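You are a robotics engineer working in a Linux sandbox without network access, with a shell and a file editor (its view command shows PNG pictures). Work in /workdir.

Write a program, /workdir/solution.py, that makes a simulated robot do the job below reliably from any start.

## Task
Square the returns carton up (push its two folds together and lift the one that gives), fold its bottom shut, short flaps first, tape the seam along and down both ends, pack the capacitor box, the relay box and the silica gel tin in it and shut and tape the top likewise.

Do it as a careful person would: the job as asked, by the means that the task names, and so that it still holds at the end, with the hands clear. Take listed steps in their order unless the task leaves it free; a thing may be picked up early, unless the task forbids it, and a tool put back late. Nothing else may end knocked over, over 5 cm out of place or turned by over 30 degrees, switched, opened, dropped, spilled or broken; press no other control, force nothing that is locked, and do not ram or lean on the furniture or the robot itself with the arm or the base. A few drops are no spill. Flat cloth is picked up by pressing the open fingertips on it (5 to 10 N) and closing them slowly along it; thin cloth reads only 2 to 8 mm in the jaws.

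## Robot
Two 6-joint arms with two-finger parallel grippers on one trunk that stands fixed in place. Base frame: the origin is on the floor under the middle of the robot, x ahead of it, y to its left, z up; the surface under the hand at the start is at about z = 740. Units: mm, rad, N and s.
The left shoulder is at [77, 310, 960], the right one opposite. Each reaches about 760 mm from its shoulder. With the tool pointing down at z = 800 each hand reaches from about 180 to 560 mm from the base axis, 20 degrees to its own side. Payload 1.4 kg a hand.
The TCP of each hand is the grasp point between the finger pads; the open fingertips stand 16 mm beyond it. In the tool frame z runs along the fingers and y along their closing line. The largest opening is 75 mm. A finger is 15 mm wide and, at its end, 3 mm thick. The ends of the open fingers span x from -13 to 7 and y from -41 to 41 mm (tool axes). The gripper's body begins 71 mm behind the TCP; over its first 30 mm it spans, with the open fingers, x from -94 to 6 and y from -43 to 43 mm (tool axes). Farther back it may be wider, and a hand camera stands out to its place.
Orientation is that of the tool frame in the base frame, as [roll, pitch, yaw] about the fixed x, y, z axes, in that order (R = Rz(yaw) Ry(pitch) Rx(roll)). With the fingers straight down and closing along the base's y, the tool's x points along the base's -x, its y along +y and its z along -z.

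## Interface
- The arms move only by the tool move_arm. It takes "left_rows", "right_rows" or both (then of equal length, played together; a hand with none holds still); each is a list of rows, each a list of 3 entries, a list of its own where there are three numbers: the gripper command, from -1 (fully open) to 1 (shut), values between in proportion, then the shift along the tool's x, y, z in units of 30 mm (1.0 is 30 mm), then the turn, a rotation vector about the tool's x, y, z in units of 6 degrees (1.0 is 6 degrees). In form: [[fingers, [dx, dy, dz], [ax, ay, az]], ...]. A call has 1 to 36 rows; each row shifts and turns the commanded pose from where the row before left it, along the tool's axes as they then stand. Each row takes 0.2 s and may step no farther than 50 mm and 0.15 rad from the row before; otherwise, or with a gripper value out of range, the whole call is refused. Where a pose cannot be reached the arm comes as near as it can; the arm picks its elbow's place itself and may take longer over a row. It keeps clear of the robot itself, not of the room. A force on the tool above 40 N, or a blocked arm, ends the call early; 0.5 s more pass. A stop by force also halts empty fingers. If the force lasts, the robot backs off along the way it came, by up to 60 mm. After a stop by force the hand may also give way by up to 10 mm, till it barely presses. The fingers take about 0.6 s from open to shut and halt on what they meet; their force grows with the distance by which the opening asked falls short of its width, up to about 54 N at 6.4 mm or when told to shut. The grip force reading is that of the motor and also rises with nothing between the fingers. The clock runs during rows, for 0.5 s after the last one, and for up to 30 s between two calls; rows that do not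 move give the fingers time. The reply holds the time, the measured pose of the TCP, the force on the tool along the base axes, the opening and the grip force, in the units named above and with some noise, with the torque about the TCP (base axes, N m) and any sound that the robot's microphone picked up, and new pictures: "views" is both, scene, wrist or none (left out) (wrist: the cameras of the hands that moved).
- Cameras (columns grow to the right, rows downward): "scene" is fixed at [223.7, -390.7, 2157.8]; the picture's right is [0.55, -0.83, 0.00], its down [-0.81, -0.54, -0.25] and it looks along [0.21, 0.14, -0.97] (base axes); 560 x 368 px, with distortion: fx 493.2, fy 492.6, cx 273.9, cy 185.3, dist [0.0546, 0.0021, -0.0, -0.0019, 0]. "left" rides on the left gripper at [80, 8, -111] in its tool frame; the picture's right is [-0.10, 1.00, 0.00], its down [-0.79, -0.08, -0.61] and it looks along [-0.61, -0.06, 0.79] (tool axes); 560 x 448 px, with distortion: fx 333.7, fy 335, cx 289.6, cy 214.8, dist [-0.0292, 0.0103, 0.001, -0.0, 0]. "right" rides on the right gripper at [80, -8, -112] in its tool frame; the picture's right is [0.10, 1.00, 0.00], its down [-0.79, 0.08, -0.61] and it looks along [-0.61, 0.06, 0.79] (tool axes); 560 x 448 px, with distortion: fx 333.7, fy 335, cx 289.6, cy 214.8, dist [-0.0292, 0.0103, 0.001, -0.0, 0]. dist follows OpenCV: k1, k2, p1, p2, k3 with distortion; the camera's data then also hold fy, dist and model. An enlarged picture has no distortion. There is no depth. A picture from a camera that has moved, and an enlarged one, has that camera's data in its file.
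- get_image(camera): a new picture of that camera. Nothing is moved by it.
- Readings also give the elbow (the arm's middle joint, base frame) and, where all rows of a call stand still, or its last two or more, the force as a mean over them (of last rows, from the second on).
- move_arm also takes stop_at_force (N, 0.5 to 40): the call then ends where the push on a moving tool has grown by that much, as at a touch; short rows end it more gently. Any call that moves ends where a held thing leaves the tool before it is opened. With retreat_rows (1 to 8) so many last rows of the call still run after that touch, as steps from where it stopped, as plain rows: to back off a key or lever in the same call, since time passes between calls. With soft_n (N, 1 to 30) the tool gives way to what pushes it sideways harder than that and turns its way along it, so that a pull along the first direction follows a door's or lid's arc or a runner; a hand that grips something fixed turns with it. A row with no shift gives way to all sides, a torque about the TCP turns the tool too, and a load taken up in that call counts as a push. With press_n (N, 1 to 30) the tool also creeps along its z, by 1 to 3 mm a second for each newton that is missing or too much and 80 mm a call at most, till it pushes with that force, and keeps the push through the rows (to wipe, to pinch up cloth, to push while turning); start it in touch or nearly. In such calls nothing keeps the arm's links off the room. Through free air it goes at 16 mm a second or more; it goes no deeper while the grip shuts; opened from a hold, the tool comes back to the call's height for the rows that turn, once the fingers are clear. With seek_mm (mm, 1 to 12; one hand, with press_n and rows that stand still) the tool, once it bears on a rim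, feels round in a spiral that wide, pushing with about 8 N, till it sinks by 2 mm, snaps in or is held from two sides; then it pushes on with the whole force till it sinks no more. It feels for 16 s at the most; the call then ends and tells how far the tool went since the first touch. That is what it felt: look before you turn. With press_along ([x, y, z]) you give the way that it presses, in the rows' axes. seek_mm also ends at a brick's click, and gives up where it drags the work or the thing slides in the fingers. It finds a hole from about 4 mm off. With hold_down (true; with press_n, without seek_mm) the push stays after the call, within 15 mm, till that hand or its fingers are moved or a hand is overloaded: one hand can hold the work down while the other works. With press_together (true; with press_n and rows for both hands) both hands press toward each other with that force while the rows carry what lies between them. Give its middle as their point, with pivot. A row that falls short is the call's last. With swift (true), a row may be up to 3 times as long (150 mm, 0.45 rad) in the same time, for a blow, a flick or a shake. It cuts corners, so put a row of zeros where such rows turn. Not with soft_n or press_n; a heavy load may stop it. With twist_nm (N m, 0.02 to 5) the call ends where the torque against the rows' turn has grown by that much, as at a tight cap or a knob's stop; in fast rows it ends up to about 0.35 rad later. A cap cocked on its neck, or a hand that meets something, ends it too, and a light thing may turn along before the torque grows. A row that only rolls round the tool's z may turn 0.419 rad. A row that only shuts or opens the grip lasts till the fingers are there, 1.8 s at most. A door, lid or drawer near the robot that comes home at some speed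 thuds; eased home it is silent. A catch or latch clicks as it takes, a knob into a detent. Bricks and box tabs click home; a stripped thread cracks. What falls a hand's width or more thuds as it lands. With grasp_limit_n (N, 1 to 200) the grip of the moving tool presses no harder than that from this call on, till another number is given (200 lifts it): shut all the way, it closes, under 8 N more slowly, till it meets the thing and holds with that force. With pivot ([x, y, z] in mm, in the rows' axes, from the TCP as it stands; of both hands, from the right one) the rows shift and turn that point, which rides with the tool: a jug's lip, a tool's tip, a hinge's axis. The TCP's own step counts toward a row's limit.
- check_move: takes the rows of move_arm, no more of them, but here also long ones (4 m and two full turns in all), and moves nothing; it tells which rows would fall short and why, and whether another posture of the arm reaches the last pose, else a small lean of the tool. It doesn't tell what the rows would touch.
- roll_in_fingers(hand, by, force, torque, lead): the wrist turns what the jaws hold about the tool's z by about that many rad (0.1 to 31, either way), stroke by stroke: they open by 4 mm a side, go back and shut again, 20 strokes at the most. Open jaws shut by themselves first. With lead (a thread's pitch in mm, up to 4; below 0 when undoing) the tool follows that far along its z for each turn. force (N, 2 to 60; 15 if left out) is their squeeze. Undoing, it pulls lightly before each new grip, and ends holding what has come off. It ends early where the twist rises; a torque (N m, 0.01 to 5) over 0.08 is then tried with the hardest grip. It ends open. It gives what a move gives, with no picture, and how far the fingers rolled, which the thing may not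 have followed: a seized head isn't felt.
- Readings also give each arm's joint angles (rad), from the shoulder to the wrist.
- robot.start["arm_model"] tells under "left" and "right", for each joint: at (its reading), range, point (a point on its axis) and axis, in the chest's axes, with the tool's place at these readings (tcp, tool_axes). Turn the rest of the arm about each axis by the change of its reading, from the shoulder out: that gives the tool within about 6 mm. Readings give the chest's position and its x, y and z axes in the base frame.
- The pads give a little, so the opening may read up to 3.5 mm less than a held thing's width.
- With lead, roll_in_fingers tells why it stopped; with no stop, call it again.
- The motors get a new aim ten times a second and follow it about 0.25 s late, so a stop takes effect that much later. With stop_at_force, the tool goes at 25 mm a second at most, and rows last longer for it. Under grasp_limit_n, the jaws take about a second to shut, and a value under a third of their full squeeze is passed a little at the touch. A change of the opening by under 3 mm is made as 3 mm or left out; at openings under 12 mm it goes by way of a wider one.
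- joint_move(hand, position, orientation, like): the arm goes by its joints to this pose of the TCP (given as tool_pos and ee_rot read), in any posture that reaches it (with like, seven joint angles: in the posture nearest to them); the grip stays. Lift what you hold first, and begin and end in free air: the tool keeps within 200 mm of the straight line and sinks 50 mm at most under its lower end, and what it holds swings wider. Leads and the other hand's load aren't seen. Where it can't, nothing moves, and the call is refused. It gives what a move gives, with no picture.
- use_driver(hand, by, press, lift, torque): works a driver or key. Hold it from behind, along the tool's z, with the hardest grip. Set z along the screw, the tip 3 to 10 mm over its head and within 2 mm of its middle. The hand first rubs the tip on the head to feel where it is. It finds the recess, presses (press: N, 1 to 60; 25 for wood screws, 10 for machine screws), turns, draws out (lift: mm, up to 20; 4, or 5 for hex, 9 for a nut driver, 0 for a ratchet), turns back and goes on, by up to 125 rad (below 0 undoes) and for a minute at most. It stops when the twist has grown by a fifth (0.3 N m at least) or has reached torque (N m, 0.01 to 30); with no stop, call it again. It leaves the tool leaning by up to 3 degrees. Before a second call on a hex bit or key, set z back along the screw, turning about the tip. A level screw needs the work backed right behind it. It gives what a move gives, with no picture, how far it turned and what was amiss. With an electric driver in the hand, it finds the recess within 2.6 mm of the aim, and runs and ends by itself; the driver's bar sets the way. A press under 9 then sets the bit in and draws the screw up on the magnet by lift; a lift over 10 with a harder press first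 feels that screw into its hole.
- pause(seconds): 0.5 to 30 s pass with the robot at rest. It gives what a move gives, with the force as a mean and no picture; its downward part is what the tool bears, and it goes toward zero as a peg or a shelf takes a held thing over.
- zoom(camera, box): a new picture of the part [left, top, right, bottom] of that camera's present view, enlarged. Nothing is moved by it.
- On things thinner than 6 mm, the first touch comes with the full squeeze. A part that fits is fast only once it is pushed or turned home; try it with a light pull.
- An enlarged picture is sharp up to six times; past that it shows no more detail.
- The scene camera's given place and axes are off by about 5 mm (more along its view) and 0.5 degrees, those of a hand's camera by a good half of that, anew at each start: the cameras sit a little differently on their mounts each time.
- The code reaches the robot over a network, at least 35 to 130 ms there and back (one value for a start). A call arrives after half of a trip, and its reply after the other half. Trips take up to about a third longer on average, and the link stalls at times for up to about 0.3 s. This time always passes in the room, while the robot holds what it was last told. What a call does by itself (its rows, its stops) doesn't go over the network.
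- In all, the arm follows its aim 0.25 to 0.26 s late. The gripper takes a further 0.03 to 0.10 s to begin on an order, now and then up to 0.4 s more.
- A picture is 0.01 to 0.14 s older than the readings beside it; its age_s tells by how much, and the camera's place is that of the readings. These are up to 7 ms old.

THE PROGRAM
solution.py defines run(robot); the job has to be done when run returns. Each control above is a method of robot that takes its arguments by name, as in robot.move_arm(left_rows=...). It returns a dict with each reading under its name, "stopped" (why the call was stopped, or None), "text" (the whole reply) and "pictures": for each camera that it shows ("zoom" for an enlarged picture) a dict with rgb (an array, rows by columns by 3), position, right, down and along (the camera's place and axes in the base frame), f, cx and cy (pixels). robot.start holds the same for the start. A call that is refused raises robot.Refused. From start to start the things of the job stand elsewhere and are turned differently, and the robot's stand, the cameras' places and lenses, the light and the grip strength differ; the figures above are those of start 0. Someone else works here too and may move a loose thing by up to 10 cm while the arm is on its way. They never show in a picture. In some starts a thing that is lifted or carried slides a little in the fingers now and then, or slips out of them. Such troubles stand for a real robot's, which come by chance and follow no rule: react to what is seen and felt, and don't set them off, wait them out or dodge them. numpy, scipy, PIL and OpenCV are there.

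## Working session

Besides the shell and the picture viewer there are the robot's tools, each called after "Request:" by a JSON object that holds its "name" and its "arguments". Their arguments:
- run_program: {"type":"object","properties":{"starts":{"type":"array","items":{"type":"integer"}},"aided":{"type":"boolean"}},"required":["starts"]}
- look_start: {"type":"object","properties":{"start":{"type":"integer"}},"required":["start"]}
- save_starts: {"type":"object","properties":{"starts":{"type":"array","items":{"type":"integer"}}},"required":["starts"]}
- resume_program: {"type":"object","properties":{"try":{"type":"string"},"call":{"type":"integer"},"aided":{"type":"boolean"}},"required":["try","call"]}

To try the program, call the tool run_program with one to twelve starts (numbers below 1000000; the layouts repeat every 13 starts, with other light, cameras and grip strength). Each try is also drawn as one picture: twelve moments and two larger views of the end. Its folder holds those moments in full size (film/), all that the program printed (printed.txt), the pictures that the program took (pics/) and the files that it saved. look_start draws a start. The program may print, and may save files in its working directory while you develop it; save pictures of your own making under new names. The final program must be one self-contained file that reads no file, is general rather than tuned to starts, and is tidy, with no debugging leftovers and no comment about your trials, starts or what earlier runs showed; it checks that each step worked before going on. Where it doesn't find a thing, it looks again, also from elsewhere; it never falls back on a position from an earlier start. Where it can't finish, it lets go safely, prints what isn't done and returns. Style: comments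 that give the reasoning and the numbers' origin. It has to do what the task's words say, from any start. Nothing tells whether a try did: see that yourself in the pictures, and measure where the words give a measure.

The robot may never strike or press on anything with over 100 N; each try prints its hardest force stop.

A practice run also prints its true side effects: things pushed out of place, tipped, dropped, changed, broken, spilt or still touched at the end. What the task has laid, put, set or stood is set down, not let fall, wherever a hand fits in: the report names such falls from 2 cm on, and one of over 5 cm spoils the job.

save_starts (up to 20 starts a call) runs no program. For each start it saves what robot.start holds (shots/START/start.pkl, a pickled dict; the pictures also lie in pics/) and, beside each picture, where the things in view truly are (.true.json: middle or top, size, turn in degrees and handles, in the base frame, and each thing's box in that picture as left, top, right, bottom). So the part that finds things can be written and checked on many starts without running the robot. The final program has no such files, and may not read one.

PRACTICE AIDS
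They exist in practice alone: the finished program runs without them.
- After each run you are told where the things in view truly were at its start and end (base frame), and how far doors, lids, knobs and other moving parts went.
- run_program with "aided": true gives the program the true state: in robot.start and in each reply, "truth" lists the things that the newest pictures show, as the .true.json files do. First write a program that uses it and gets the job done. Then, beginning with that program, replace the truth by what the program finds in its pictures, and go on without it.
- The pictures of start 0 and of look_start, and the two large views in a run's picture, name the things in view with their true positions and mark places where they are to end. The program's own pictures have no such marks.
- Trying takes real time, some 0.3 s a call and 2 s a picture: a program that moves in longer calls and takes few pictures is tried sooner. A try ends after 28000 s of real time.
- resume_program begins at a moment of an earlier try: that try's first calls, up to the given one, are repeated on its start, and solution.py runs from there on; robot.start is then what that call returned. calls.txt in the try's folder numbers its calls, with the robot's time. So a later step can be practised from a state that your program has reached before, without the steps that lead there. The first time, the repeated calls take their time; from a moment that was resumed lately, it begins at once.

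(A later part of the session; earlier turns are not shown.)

```bash
cd /workdir; cut -c1-175 runs/064_start6/out.txt | sed 's/KBF=90 //;s/FBF=90 LBF=90 //;s/RBF=90//' | head -150
```

```text
resumed /workdir/runs/063_start6/ck_flip.pkl 642.1 642.1
== 8 turn it over call=252 t=642 real=0 cpu=1
   fit v043_fit C(452,-162,y45,p-90,s88) 0.034
  look t=642 C(452,-162,y45,p-90,s88)
   T  cap[599 328 769]y-21t0 [ 387 -228  876] y45 t90 mid=[ 450. -168.] LW=89 rel[494 263 766]y-79t0  sil[611 190 769]y-178t14
      tape 0.52 [1.4 1.4 1.4 1.4 1.4 1.4 1.4 1.4 1.4 1.4 1.4 1.4 1.4 1.4 1.4 1.4 1.4 1.4 1.4 1.4 1.4 1.3]
  shove C(455,-185,y11,p-90,s88) -> C(455,-185,y11,p-90,s88) [(array([-124.,  -67.,  151.]), array([ 0.6,  0. , -0.8])), (array([124., -67., 151.]), array([-0.3,  0.4, -0.8]))
   fit v044_fit C(453,-164,y45,p-90,s88) 0.028
  slide:158 t=657 | l [ 319 -122  892] e=[-11   7 -11] F=[-5  4  1] | r [ 494 -297  890] e=[ 12 -15  -6] F=[ 5 -6  2]
  slide:164 t=658 | l [ 319 -122  892] e=[-11   7 -11] F=[-6  5  1] | r [ 494 -297  890] e=[ 12 -15  -6] F=[ 6 -6  2]
  slide:164 t=659 | l [ 323 -114  891] e=[-11   6 -11] F=[-4  4  0] | r [ 483 -303  891] e=[ 15 -15  -6] F=[ 5 -5  2]
  slide:164 t=661 | l [ 330 -100  891] e=[-11   8 -11] F=[-4  5  1] | r [ 464 -310  891] e=[ 14 -15  -6] F=[ 4 -5  0]
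  slide:164 t=662 | l [340 -90 891] e=[-10   9 -11] F=[-5  6  0] | r [ 447 -316  892] e=[ 12 -17  -5] F=[ 4 -4  1]
  slide:164 t=663 | l [351 -81 892] e=[ -9  11 -10] F=[-3  6  0] | r [ 431 -318  892] e=[ 11 -17  -5] F=[ 0 -5  0]
  slide:164 t=665 | l [365 -74 892] e=[ -7  11 -10] F=[-4  6  0] | r [ 416 -320  892] e=[ 11 -18  -4] F=[ 2 -4  2]
  slide:164 t=666 | l [366 -75 892] e=[ -7  10 -10] F=[-4  8  0] | r [ 416 -320  892] e=[ 11 -17  -3] F=[ 4 -6  1]
  slide:171 t=667 | l [366 -75 892] e=[ -8  10 -10] F=[-3  7  0] | r [ 416 -319  891] e=[ 12 -17  -4] F=[ 3 -5  2]
  slide:172 t=669 | l [371 -52 891] e=[ 0 -2 -1] F=[ 1 -1 -1] | r [ 410 -350  886] e=[-2 -2 -1] F=[1 0 0]
   fit v045_fit C(456,-180,y10,p-90,s88) 0.031
  look t=672 C(456,-180,y10,p-90,s88)
   T  cap[599 328 769]y-21t0 [ 368 -200  876] y10 t90 mid=[ 454. -187.] LW=89 rel[494 263 766]y-79t0  sil[611 190 769]y-178t14
   grip (0, 38, 60, -30) 12.213654154873637
   grip (315, 38, 75, 15) 10.508367334128934
   fit v046_fit C(456,-183,y10,p-90,s88) 0.023
  tip_over:295 t=682 | l [411 -65 864] e=[ 8 16 -9] F=[-3 10  2] | r [ 455 -309  864] e=[ 10 -16  -7] F=[ 1 -9  0]
   T  cap[599 328 769]y-21t0 [ 368 -194  877] y10 t90 mid=[ 454. -181.] LW=89 rel[494 263 766]y-79t0  sil[611 190 769]y-178t14
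  tip_over:297 t=690 | l [395 -64 919] e=[-4 10 -9] F=[-5  8 -2] | r [ 450 -310  919] e=[  5 -16 -12] F=[ 0 -6  0]
   T  cap[599 328 769]y-21t0 [ 484 -169  947] y12 t127 mid=[ 399. -189.] LW=89 rel[494 263 766]y-79t0  sil[611 190 769]y-178t14
   snap v047_scene
  tip_over:299 t=693 | l [395 -66 855] e=[-5  9 -8] F=[-3  8  1] | r [ 451 -310  854] e=[  6 -16 -10] F=[ 0 -7  0]
   T  cap[599 328 769]y-21t0 [ 487 -169  878] y12 t123 mid=[ 402. -189.] LW=89 rel[494 263 766]y-79t0  sil[611 190 769]y-178t14
  tip_over:300 t=696 | l [395 -39 848] e=[ 1 -1 -3] F=[ 2 -1  0] | r [ 450 -339  851] e=[ 0 -2  0] F=[-1  2  0]
   T  cap[599 328 769]y-21t0 [ 507 -161  792] y14 t90 mid=[ 423. -184.] LW=89 rel[494 263 766]y-79t0  sil[611 190 769]y-178t14
   fit v048_fit C(471,-170,y16,p0,s88) 0.076
  look t=699 C(471,-170,y16,p0,s88)
   T  cap[599 328 769]y-21t0 [ 507 -161  792] y14 t90 mid=[ 423. -184.] LW=89 rel[494 263 766]y-79t0  sil[611 190 769]y-178t14
      tape 0.66 [1.  0.9 0.9 0.9 0.9 0.9 0.9 0.9 0.9 0.8 0.9 0.9 0.9 0.9 0.8 0.9 0.9 0.9 0.8 0.8 0.8 0.8]
   grip (0, 38, 60, -30) 12.573029639081824
   grip (225, 38, 75, 15) 6.948240203605252
   fit v049_fit C(425,-179,y10,p-90,s88) 0.067
Trying to turn it over: the carton has been moved.
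  back_off:29 t=711 | l [358 -28 912] e=[-3  1  2] F=[ 1 -1 -1]
  back_off:29 t=714 | r [ 413 -366  907] e=[ 0 -1 -3] F=[ 0  1 -1]
   fit v050_fit C(427,-179,y15,p-90,s88) 0.028
  look t=717 C(427,-179,y15,p-90,s88)
   T  cap[599 328 769]y-21t0 [ 507 -161  792] y14 t90 mid=[ 423. -184.] rel[494 263 766]y-79t0  RW=89 sil[611 190 769]y-178t14
   fit v051_fit G(426,-559,y50) 0.078
   fit v052_fit C(427,-178,y14,p-90,s88) 0.028
  look t=722 C(427,-178,y14,p-90,s88)
   T  cap[599 328 769]y-21t0 [ 507 -161  792] y14 t90 mid=[ 423. -184.] LW=89 rel[494 263 766]y-79t0  sil[611 190 769]y-178t14
      tape 0.8 [0.8 0.7 0.8 0.7 0.8 0.8 0.8 0.8 0.8 0.8 0.8 0.8 0.8 0.8 0.8 0.8 0.9 0.9 0.9 0.9 0.8 0.8]
      face -1.9 -0.14
== 9 pack the capacitor box call=294 t=722 real=124 cpu=21
   fit v053_fit C(427,-179,y15,p90,s88) 0.036
  look t=722 C(427,-179,y15,p90,s88)
   T  cap[599 328 769]y-21t0 [ 507 -161  792] y14 t90 mid=[ 423. -184.] LW=89 rel[494 263 766]y-79t0  sil[611 190 769]y-178t14
   grip (0, 25, 0) [ 7.8 26.4 37.1 12.6 -0.  -0. ]
   grip 23 (180, 30, 0) [330.  80. 786.] 60 (180, 30, 0)
   rim v054_rim cap([602 323 788],y157) 0.66
  take_good:51 t=735 | l [609 320 809] e=[-3  1  3] F=[-4  0  0]
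   T  cap[599 328 769]y-21t0 [ 507 -161  792] y14 t90 mid=[ 423. -184.] rel[494 263 766]y-79t0  RW=89 sil[611 190 769]y-178t14
  land:91 STOP t=741 | l [610 320 752] e=[0 0 0] F=[-1  0  1]
   land left 752
  take_good:56 t=743 | l [609 321 768] e=[-1  1 -2] F=[-1  0  0]
   T  cap[599 328 769]y-21t0 [ 507 -161  792] y14 t90 mid=[ 423. -184.] rel[494 263 766]y-79t0  RW=89 sil[611 190 769]y-178t14
  take_good:57 t=746 | l [610 322 769] e=[0 3 0] F=[0 0 0] w=53.4
   T  cap[598 325 769]y-22t0 [ 507 -161  792] y14 t90 mid=[ 423. -184.] rel[494 263 766]y-79t0  RW=89 sil[611 190 769]y-178t14
  take_good:59 t=748 | l [608 321 820] e=[-2  2 -4] F=[-1  0 -2] w=53.4
   T  cap[595 325 820]y-22t1 [ 507 -161  792] y14 t90 mid=[ 423. -184.] rel[494 263 766]y-79t0  RW=89 sil[611 190 769]y-178t14
  put_good:70 t=754 | l [325  71 790] e=[0 0 0] F=[ 0  0 -2] w=53.4
   T  cap[330  83 789]y-119t2 [ 507 -161  792] y14 t90 mid=[ 423. -184.] LW=89 rel[494 263 766]y-79t0 sil[611 190 769]y-178t14
  land:91 STOP t=758 | l [326  71 762] e=[0 0 0] F=[0 0 1] w=53.4
   land left 762
WARN hits left -9 ball 38 row 0 of 1
  put_good:74 t=759 | l [326  71 762] e=[0 0 0] F=[-1  0  0] w=64.4
   T  cap[331  83 761]y-119t0 [ 507 -161  792] y14 t90 mid=[ 423. -184.] LW=89 rel[494 263 766]y-79t0 sil[611 190 769]y-178t14
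  put_good:77 t=761 | l [325  71 835] e=[ 1  1 -1] F=[-1 -1  0] w=64.4
   T  cap[331  83 761]y-119t0 [ 507 -161  792] y14 t90 mid=[ 423. -184.] LBF=90 LW=89 rel[494 263 766]y-79t0 sil[611 190 769]y-178t14
   rim v055_rim cap([331 100 786],y60) 0.20
Trying to pack the capacitor box: the capacitor box is not where it was.
  back_off:29 t=774 | l [310 391 982] e=[0 0 0] F=[ 0  0 -1] w=64.4
  back_off:29 t=775 | r [312  42 827] e=[0 0 0] F=[0 0 1]
   fit v056_fit C(427,-179,y15,p90,s88) 0.035
  look t=779 C(427,-179,y15,p90,s88)
   T  cap[331  83 761]y-119t0 [ 507 -161  792] y14 t90 mid=[ 423. -184.] FBF=90 rel[494 263 766]y-79t0  RW=89 sil[611 190 769]y-178t14
   fit v057_fit G(427,-559,y51) 0.079
   fit v058_fit C(428,-180,y15,p90,s88) 0.034
  look t=784 C(428,-180,y15,p90,s88)
   T  cap[331  83 761]y-119t0 [ 507 -161  792] y14 t90 mid=[ 423. -184.] FBF=90 rel[494 263 766]y-79t0  RW=89 sil[611 190 769]y-178t14
   rim v059_rim cap([333  88 788],y61) 0.95
   grip (0, 25, 0) [ 6.9 25.5 37.1 12.6 -0.  -0. ]
   rim v060_rim cap([331  99 788],y60) 0.19
Trying to pack the capacitor box: the capacitor box is not where it was.
  back_off:29 t=799 | l [309 390 983] e=[0 0 0] F=[0 0 0] w=64.4
  back_off:29 t=800 | r [314  54 824] e=[0 0 0] F=[2 2 0]
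   fit v061_fit C(428,-180,y15,p90,s88) 0.035
  look t=805 C(428,-180,y15,p90,s88)
   T  cap[331  83 761]y-119t0 [ 507 -161  792] y14 t90 mid=[ 423. -184.] FBF=90 rel[494 263 766]y-79t0  RW=89 sil[611 190 769]y-178t14
   fit v062_fit G(427,-558,y50) 0.073
   fit v063_fit C(428,-180,y15,p90,s88) 0.035
  look t=810 C(428,-180,y15,p90,s88)
   T  cap[331  83 761]y-119t0 [ 507 -161  792] y14 t90 mid=[ 423. -184.] FBF=90 rel[494 263 766]y-79t0  RW=89 sil[611 190 769]y-178t14
   rim v064_rim cap([333  88 788],y61) 0.95
   grip (0, 25, 0) [ 6.6 25.3 37.1 12.6  0.   0. ]
   rim v065_rim cap([330  97 788],y60) 0.23
Trying to pack the capacitor box: the capacitor box is not where it was.
  back_off:29 t=822 | l [309 390 983] e=[0 0 0] F=[0 0 0] w=64.4
  back_off:29 t=823 | r [312  51 827] e=[0 0 0] F=[ 1 -1  1]
   fit v066_fit C(428,-180,y16,p90,s88) 0.035
  look t=828 C(428,-180,y16,p90,s88)
   T  cap[331  83 761]y-119t0 [ 507 -161  792] y14 t90 mid=[ 423. -184.] FBF=90 rel[494 263 766]y-79t0  RW=89 sil[611 190 769]y-178t14
   fit v067_fit G(428,-558,y50) 0.074
   fit v068_fit C(428,-180,y16,p90,s88) 0.035
  look t=832 C(428,-180,y16,p90,s88)
   T  cap[331  83 761]y-119t0 [ 507 -161  792] y14 t90 mid=[ 423. -184.] FBF=90 rel[494 263 766]y-79t0  RW=89 sil[611 190 769]y-178t14
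   rim v069_rim cap([333  88 788],y61) 0.95
   grip (0, 25, 0) [ 6.6 25.2 37.1 12.6 -0.   0. ]
   rim v070_rim cap([330  97 788],y61) 0.22
Trying to pack the capacitor box: the capacitor box is not where it was.
  back_off:29 t=845 | l [309 390 983] e=[0 0 0] F=[0 0 0] w=64.4
  back_off:29 t=846 | r [314  55 827] e=[0 0 0] F=[0 1 1]
   fit v071_fit C(428,-180,y16,p90,s88) 0.035
  look t=850 C(428,-180,y16,p90,s88)
   T  cap[331  83 761]y-119t0 [ 507 -161  792] y14 t90 mid=[ 423. -184.] FBF=90 rel[494 263 766]y-79t0  RW=89 sil[611 190 769]y-178t14
   fit v072_fit G(427,-558,y51) 0.072
   fit v073_fit C(428,-180,y16,p90,s88) 0.035
  look t=856 C(428,-180,y16,p90,s88)
   T  cap[331  83 761]y-119t0 [ 507 -161  792] y14 t90 mid=[ 423. -184.] FBF=90 rel[494 263 766]y-79t0  RW=89 sil[611 190 769]y-178t14
   rim v074_rim cap([333  88 788],y61) 0.95
   grip (0, 25, 0) [ 6.6 25.2 37.1 12.6 -0.   0. ]
   rim v075_rim cap([331  98 788],y60) 0.19
Trying to pack the capacitor box: the capacitor box is not where it was.
GAVE UP pack the capacitor box
END t=867
   T end cap[331  83 761]y-119t0 [ 507 -161  792] y14 t90 mid=[ 423. -184.] LW=89 rel[494 263 766]y-79t0  sil[611 190 769]y-178t14
```

View /workdir/runs/064_start6/film.png

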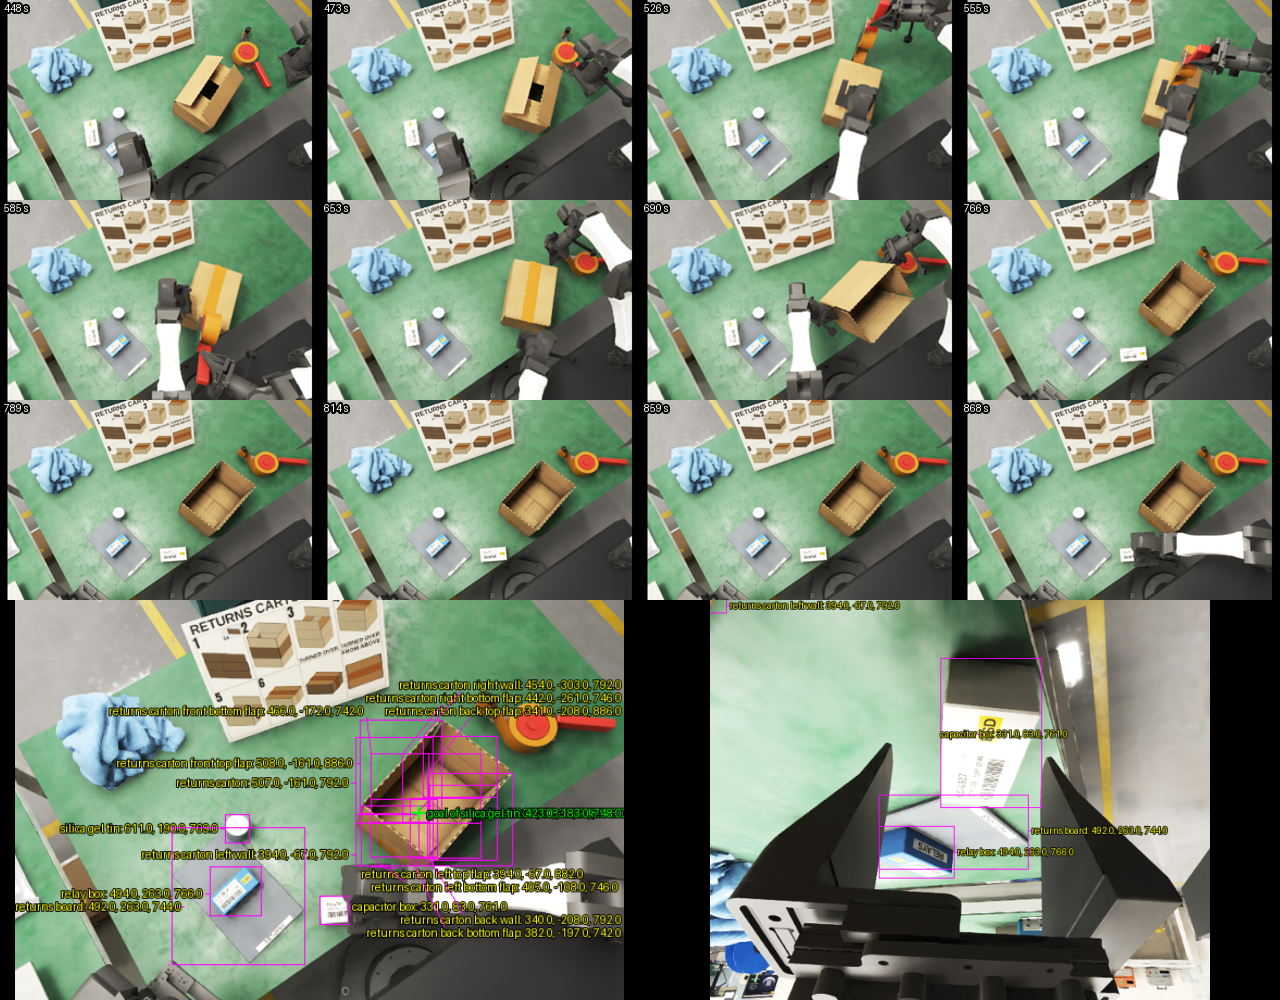

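```bash
cd /workdir; wc -l src/*.py dev/*.py; cat src/a_geometry.py src/b_motion.py
```

```text
   175 src/a_geometry.py
   191 src/b_motion.py
   181 src/c_things.py
   314 src/d_pictures.py
   173 src/e_eyes.py
   189 src/f_job.py
   312 src/g_folding.py
   157 src/h_taping.py
   132 src/i_packing.py
    81 src/j_job.py
     6 dev/ck.py
    68 dev/dbg.py
    68 dev/geo.py
    50 dev/gn.py
   105 dev/har.py
    61 dev/kin.py
    11 dev/lay.py
   219 dev/lib.py
    50 dev/mock.py
    17 dev/mont.py
    45 dev/sq.py
    62 dev/st.py
    77 dev/steps.py
    18 dev/stiff.py
     6 dev/sub.py
    21 dev/tp.py
    15 dev/trace.py
    68 dev/up.py
  2872 total
import functools
import itertools
import re

import cv2
import numpy as np
from scipy.optimize import least_squares, minimize
from scipy.spatial.transform import Rotation

# ----------------------------------------------------------------------------- geometry
# Lengths are in mm, forces in N. Joint angles are in rad, all other angles in degrees.
X, Y, Z = np.eye(3)
DEG = np.pi / 180
HANDS = ("left", "right")
SIDE = {"left": 1, "right": -1}
OTHER = {"left": "right", "right": "left"}
TABLE_Z = 740.0


def vec(*a):
    return np.array(a, float)


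def unit(v):
    return v / np.linalg.norm(v)


def turn(axis, rad):
    """Rotation matrices about a unit axis, for one angle or an array of them."""
    k = np.array([[0, -axis[2], axis[1]], [axis[2], 0, -axis[0]], [-axis[1], axis[0], 0]])
    a = np.asarray(rad, float)[..., None, None]
    return np.eye(3) + np.sin(a) * k + (1 - np.cos(a)) * (k @ k)


def rotvec(R):
    return Rotation.from_matrix(R).as_rotvec()


def wrap(degrees, period=360):
    return (degrees + period / 2) % period - period / 2


def stack(poses):
    """Poses (position, orientation) as one array of positions and one of orientations."""
    return [np.array(part) for part in zip(*poses)]


def down(heading=0.0, lean=0.0, side=0.0, roll=0.0):
    """Tool orientation. From straight down, the fingertips lean ahead along the heading and
    then to its left (side); roll turns the hand about its fingers."""
    straight = np.diag([-1.0, 1.0, -1.0])
    return turn(Z, heading * DEG) @ turn(X, side * DEG) @ turn(Y, -lean * DEG) @ straight @ turn(Z, roll * DEG)


# ----------------------------------------------------------------------------- the arms
# Link lengths and joint ranges are those of robot.start["arm_model"], written as a base
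# yaw, three pitch joints, a wrist yaw and a wrist roll.
UPPER, FORE, WRIST = 264.0, vec(245, 0, 60), 74.0
FLANGE_TO_TCP = vec(44, 0, 166.3)
TOOL_AHEAD = np.array([[0, 0, 1], [0, 1, 0], [-1, 0, 0]], float)
LOW = vec(-2.58, -1.536, 0.035, -1.536, -1.536, -2.059)
HIGH = vec(2.58, 2.059, 3.054, 1.536, 1.536, 2.059)
# Joint stiffness in N m/rad, from the lag of the tool behind its command under known pushes.
STIFFNESS = vec(280, 350, 350, 30, 11.5, 9)
FINGERTIP = vec(-3, 0, 16)


def shoulder(hand):
    return vec(60, 300 * SIDE[hand], 960)


def forward(hand, q):
    """Joint angles (..., 6) -> TCP, tool axes, a point on each joint's axis, those axes."""
    R1 = turn(Z, q[..., 0])
    p2 = shoulder(hand) + R1 @ vec(20, 0, 0)
    R2 = R1 @ turn(Y, q[..., 1])
    p3 = p2 + R2 @ (UPPER * Z)
    R3 = R2 @ turn(Y, q[..., 2] - np.pi / 2)
    p4 = p3 + R3 @ FORE
    R4 = R3 @ turn(Y, q[..., 3])
    p5 = p4 + R4 @ (WRIST * X)
    R5 = R4 @ turn(Z, q[..., 4])
    R = R5 @ turn(X, q[..., 5]) @ TOOL_AHEAD
    points = [shoulder(hand), p2, p3, p4, p5, p5]
    return p5 + R @ FLANGE_TO_TCP, R, points, [Z, R1 @ Y, R1 @ Y, R1 @ Y, R4 @ Z, R5 @ X]


def inverse(hand, p, R):
    """Poses -> joint angles (elbow up) and the margin: rad left to the nearest joint stop,
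    or the spare reach in units of 200 mm. Below 0 the pose is out of reach."""
    w = p - R @ FLANGE_TO_TCP - shoulder(hand)
    base = np.arctan2(w[..., 1], w[..., 0])
    M = turn(Z, -base) @ R @ TOOL_AHEAD.T
    pitch = np.arctan2(-M[..., 2, 0], M[..., 0, 0])
    yaw = np.arcsin(np.clip(M[..., 1, 0], -1, 1))
    roll = np.arctan2(-M[..., 1, 2], M[..., 1, 1])
    x = np.hypot(w[..., 0], w[..., 1]) - WRIST * np.cos(pitch) - 20
    z = w[..., 2] + WRIST * np.sin(pitch)
    reach, fore = np.hypot(x, z), np.linalg.norm(FORE)
    bend = np.arccos(np.clip((reach ** 2 - UPPER ** 2 - fore ** 2) / (2 * UPPER * fore), -1, 1))
    lift = np.arctan2(x, z) - np.arctan2(fore * np.sin(bend), UPPER + fore * np.cos(bend))
    elbow = bend + np.arctan2(FORE[2], FORE[0])
    q = np.stack([base, lift, elbow, wrap(pitch - lift - elbow + np.pi / 2, 2 * np.pi), yaw, roll], -1)
    return q, np.minimum(np.minimum(q - LOW, HIGH - q).min(-1), (UPPER + fore - 8 - reach) / 200)


def place(hand, R, point, where, force=None, weights=()):
    """The command that brings a point of the tool to a place. It lies so far beyond that the
    soft joints push with `force` there and bear the weights ((tool point, N), ...)."""
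    p = where - R @ point
    loads = [(p + R @ at, newtons * Z) for at, newtons in weights] + ([] if force is None else [(where, force)])
    if not loads:
        return p, R
    q = inverse(hand, p, R)[0]
    points, axes = forward(hand, q)[2:]
    torque = sum((np.cross(axes, (at - np.array(points)) / 1000) @ f for at, f in loads))
    return forward(hand, q + torque / STIFFNESS)[:2]


def tip(hand, R, where, force=None):
    return place(hand, R, FINGERTIP, where, force)


# ----------------------------------------------------------------------------- clearances
# The hand as balls (x, y, z, radius in the tool frame), from its given spans and from how
# its fingers and camera look in the pictures. The first four of a finger are its tip.
FINGER_BALLS = vec([-7, 1.5, 12, 4], [2, 1.5, 12, 4], [-14, 3, -6, 6], [0, 3, -6, 6], [-26, 5, -28, 8],
                   [-3, 7, -28, 9], [-50, 9, -50, 10], [-25, 10, -52, 13], [-5, 11, -52, 13], [-80, 10, -62, 12])
BODY_BALLS = vec(*[[x, y, -78, 14] for x in (-80, -44, -8) for y in (-32, 0, 32)],
                 *[[-44, 0, z, 31] for z in (-105, -135, -165)],
                 [-80, 0, -100, 18], [15, 0, -120, 9], [45, 0, -120, 9])
FINGERTIP_BALLS = [0, 1, 2, 3, 10, 11, 12, 13]
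# (from joint, to joint, share of the way, radius) along wrist, forearm and upper arm
LINK_BALLS = ([(4, 3, t, 37) for t in (0.5, 1)] + [(3, 2, t, 38) for t in (0.2, 0.4, 0.6, 0.8)]
              + [(3, 2, 1, 48)] + [(2, 1, t, 44) for t in (0.3, 0.6, 0.9)])


def hand_balls(hand, grip):
    finger = FINGER_BALLS + vec(0, 18.75 * (1 - grip), 0, 0)
    return np.vstack([finger, finger * vec(1, -1, 1, 1), BODY_BALLS, [84, 8 * SIDE[hand], -117, 22]])


def arm_balls(hand, q, tool_balls):
    """Centres (..., n, 3) and radii of the balls that stand for an arm with its hand."""
    p, R, joints, axes = forward(hand, q)
    tool = p[..., None, :] + tool_balls[:, :3] @ np.swapaxes(R, -1, -2)
    links = [joints[a] + (joints[b] - joints[a]) * t for a, b, t, _ in LINK_BALLS]
    motor = [joints[4] + axes[4] * out for out in (35, 62)]  # the wrist's yaw motor stands out by 90 mm
    radii = np.r_[tool_balls[:, 3], [r for *_, r in LINK_BALLS], 33, 33]
    return np.concatenate([tool, np.stack(links + motor, -2)], -2), radii


def box(centre, size, R=np.eye(3)):
    return np.array(centre, float), np.array(size, float) / 2, R


def box_gaps(balls, boxes):
    """For each ball, its distance from the nearest box (below 0: how deep it is inside)."""
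    centres, radii = balls
    gaps = np.full(centres.shape[:-1], 1e3)
    for centre, half, R in boxes:
        d = np.abs((centres - centre) @ R) - half
        gaps = np.minimum(gaps, np.linalg.norm(np.maximum(d, 0), axis=-1) + np.minimum(d.max(-1), 0))
    return gaps - radii


def ball_gap(a, b):
    d = np.linalg.norm(a[0][..., :, None, :] - b[0][..., None, :, :], axis=-1)
    return (d - a[1][:, None] - b[1]).min((-1, -2))


# The table; the robot's crossbar, as far out as check_move refuses the hand's camera; its mast;
# and the next table to the left, on which a heat sealer stands with its arm raised.
FIXED = [box((500, 0, TABLE_Z - 100), (3000, 3000, 200)), box((48, 0, 755), (236, 860, 210)),
         box((-35, 0, 1300), (70, 70, 900)), box((720, 990, TABLE_Z), (1000, 1000, 500))]


# ----------------------------------------------------------------------------- motion
NOTHING = np.zeros((0, 4))


class Trouble(Exception):
    """A step did not work out."""


class Arms:
    """Moves the two arms, and keeps track of the commanded poses that rows start from."""

    def __init__(self, robot):
        self.robot = robot
        self.reading = robot.start
        self.command = {h: self.pose(h) for h in HANDS}
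        self.grip = {h: float(np.clip(1 - self.width(h) / 37.5, -1, 1)) for h in HANDS}
        self.load = dict.fromkeys(HANDS, NOTHING)  # balls of what a hand carries
        self.sounds = []
        self.random = np.random.default_rng(0)

    def pose(self, hand):
        R = Rotation.from_euler("xyz", self.reading[hand + "_ee_rot"]).as_matrix()
        return vec(*self.reading[hand + "_tool_pos"]), R

    def point(self, hand, point=FINGERTIP):
        p, R = self.pose(hand)
        return p + R @ point

    def force(self, hand):
        return vec(*self.reading[hand + "_wrist_force"])

    def width(self, hand):
        return self.reading[hand + "_grip_width"]

    def joints(self, hand):
        return inverse(hand, *self.command[hand])[0]

    def balls(self, hand, q=None, grip=None):
        tool = np.vstack([hand_balls(hand, self.grip[hand] if grip is None else grip), self.load[hand]])
        return arm_balls(hand, self.joints(hand) if q is None else q, tool)

    def play(self, paths, settle=1, **options):
        """Runs paths (hand: one pose a row) together. Returns whether they ran to their end."""
        count = max(len(path) for path in paths.values()) + settle
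        paths = {h: list(path) + [path[-1]] * (count - len(path)) for h, path in paths.items()}
        for first in range(0, count, 36):
            rows = {}
            for hand, path in paths.items():
                rows[hand + "_rows"] = []
                for p, R in path[first:first + 36]:
                    p0, R0 = self.command[hand]
                    rows[hand + "_rows"].append([self.grip[hand], (R0.T @ (p - p0) / 30).tolist(),
                                                 (rotvec(R0.T @ R) / (6 * DEG)).tolist()])
                    self.command[hand] = p, R
            self.reading = self.robot.move_arm(**rows, **options)
            self.sounds += re.findall("rip|snap|thud", str(self.reading.get("heard")))
            if self.reading["stopped"] or "out of reach" in self.reading["text"]:
                for hand in paths:
                    self.command[hand] = self.pose(hand)
                return False
        return True

    def move(self, *stations, step=20.0, swing=0.1, settle=1, **options):
        """Straight lines through stations ({hand: pose}); the hands reach each one together.
        step (mm) and swing (rad) are the most that a row of 0.2 s covers."""
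        paths = {h: [self.command[h]] for h in stations[0]}
        for station in stations:
            legs = {h: (p - paths[h][-1][0], rotvec(paths[h][-1][1].T @ R)) for h, (p, R) in station.items()}
            n = int(max(max(np.linalg.norm(d) / step, np.linalg.norm(w) / swing) for d, w in legs.values())) + 1
            for hand, (d, w) in legs.items():
                p, R = paths[hand][-1]
                paths[hand] += [(p + d * i / n, R @ Rotation.from_rotvec(w * i / n).as_matrix())
                                for i in range(1, n + 1)]
        return self.play({h: path[1:] for h, path in paths.items()}, settle, **options)

    def wait(self, seconds):
        self.reading = self.robot.pause(seconds=seconds)

    def shifted(self, hand, by):
        p, R = self.command[hand]
        return p + by, R

    def fingers(self, grips, rows=3, **options):
        self.grip.update(grips)
        self.play({h: [self.command[h]] for h in grips}, rows - 1, **options)

    def land(self, hand, drop=50, force=6):
        """Lowers a hand until it meets something, and gives its fingertips' height as it is read."""
        self.move({hand: self.shifted(hand, -drop * Z)}, step=2.5, stop_at_force=force)
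        return self.point(hand)[2]

    def room(self, hand, p, R, boxes, grip=None, other=None):
        """How comfortable poses are, in mm: the least of the clearance (the fingertips, which
        are to touch things, aside) and the reach margin, with 0.01 rad counted as 1 mm."""
        q, spare = inverse(hand, p, R)
        room, within = 100 * spare, spare > 0
        if within.any():
            balls = self.balls(hand, q[within], grip)
            gaps = np.delete(box_gaps(balls, boxes + FIXED), FINGERTIP_BALLS, -1).min(-1)
            room[within] = np.minimum(room[within], gaps if other is None else np.minimum(gaps, ball_gap(balls, other) - 10))
        return room

    def least_room(self, hand, poses, boxes, grip=None, other=None):
        return self.room(hand, *stack(poses), boxes, grip, other).min()

    def easiest(self, hand, options, poses, boxes, grip=None, enough=10.0):
        """The first of the options whose poses leave enough room, or else the one that leaves most."""
        return max(options, key=lambda option: min(enough, self.least_room(hand, poses(option), boxes, grip)))

    def route(self, hand, goal, boxes, margin):
        """Joint angles of a way to `goal` that keeps clear of the boxes and the other arm:
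        direct if it can be, else by a two-tree random search, then shortened."""
        start, other = self.joints(hand), self.balls(OTHER[hand])

        def clearance(q):
            balls = self.balls(hand, q)
            return np.minimum(box_gaps(balls, boxes + FIXED).min(-1), ball_gap(balls, other) - 10)

        ends = [(forward(hand, q)[0], clearance(q) - 2) for q in (start, goal)]

        def free(a, b):
            q = np.linspace(a, b, 2 + int(np.abs(b - a).max() / 0.035))
            p = forward(hand, q)[0]
            # Near its ends the way may be as tight as those ends are.
            need = np.min([c + 0.2 * np.linalg.norm(p - e, axis=1) for e, c in ends], 0)
            return bool((clearance(q) >= np.minimum(need, margin)).all())

        trees = [[(start, None)], [(goal, None)]]
        way = [start, goal] if free(start, goal) else None
        for trial in range(1500):
            if way:
                break
            tree, far = trees[trial % 2], trees[1 - trial % 2]
            middle = start + (goal - start) * self.random.random()
            aim = np.clip(middle + self.random.normal(size=6) * vec(0.3, 0.4, 0.5, 0.6, 0.5, 0.5) * (1 + trial / 500),
                          LOW + 0.1, HIGH - vec(0.1, 0.1, 0.5, 0.1, 0.2, 0.1))
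            aim[2], aim[4] = max(aim[2], 0.45), max(aim[4], -1.33)
            near = min(tree, key=lambda node: np.abs(node[0] - aim).sum())
            aim = near[0] + (aim - near[0]) * min(1.0, self.random.uniform(0.1, 0.7) / np.abs(aim - near[0]).max())
            if not free(near[0], aim):
                continue
            tree.append((aim, near))
            meet = min(far, key=lambda node: np.abs(node[0] - aim).sum())
            if free(aim, meet[0]):
                halves = []
                for node in (tree[-1], meet):
                    halves.append([])
                    while node:
                        halves[-1].append(node[0])
                        node = node[1]
                way = (halves[0][::-1] + halves[1])[::-1 if trial % 2 else 1]
        if not way:
            raise Trouble("no clear way for the %s arm" % hand)
        for _ in range(30 if len(way) > 2 else 0):
            i, j = sorted(self.random.choice(len(way) - 1, 2, replace=False))
            a = way[i] + (way[i + 1] - way[i]) * self.random.random()
            b = way[j] + (way[j + 1] - way[j]) * self.random.random()
            if free(a, b):
                way = way[:i + 1] + [a, b] + way[j + 1:]
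        return way

    def travel(self, goals, boxes, grips=None, margin=22.0, step=42.0):
        """Takes hands through free air to their goal poses, one after the other, or together
        where their ways allow it. The grips change before the hands set off."""
        start, ways = dict(self.command), {}
        wait = 2 * any(self.grip[hand] != grip for hand, grip in (grips or {}).items())
        self.grip.update(grips or {})
        # A hand whose goal is still taken up by the other arm goes second.
        for hand in sorted(goals, key=lambda h: -ball_gap(self.balls(h, inverse(h, *goals[h])[0]), self.balls(OTHER[h]))):
            p, R = goals[hand]
            q, spare = inverse(hand, p, R)
            if spare < 0:
                raise Trouble("a pose is out of the %s arm's reach" % hand)
            way = self.route(hand, q, boxes, margin)
            fine = np.vstack([np.linspace(a, b, 2 + int(np.abs(b - a).max() / 0.004)) for a, b in zip(way, way[1:])])
            ps, Rs = forward(hand, fine)[:2]
            length = np.maximum(np.linalg.norm(np.diff(ps, axis=0), axis=1) / step,
                                np.linalg.norm(rotvec(np.swapaxes(Rs[:-1], 1, 2) @ Rs[1:]), axis=1) / 0.125)
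            length = np.r_[0, np.cumsum(length)]
            marks = np.linspace(0, length[-1], 2 + int(length[-1]))[1:]
            ways[hand] = np.vstack([fine[[0] * wait], fine[np.searchsorted(length, marks[:-1])], q])
            self.command[hand] = p, R
        self.command = start
        count = max(len(q) for q in ways.values())
        both = [self.balls(h, q[np.minimum(np.arange(count), len(q) - 1)]) for h, q in ways.items()]
        together = len(both) == 2 and ball_gap(*both).min() > 40
        for group in [list(ways)] if together else [[h] for h in ways]:
            if not self.play({h: list(zip(*forward(h, ways[h])[:2])) for h in group}):
                raise Trouble("an arm was stopped on its way")
```

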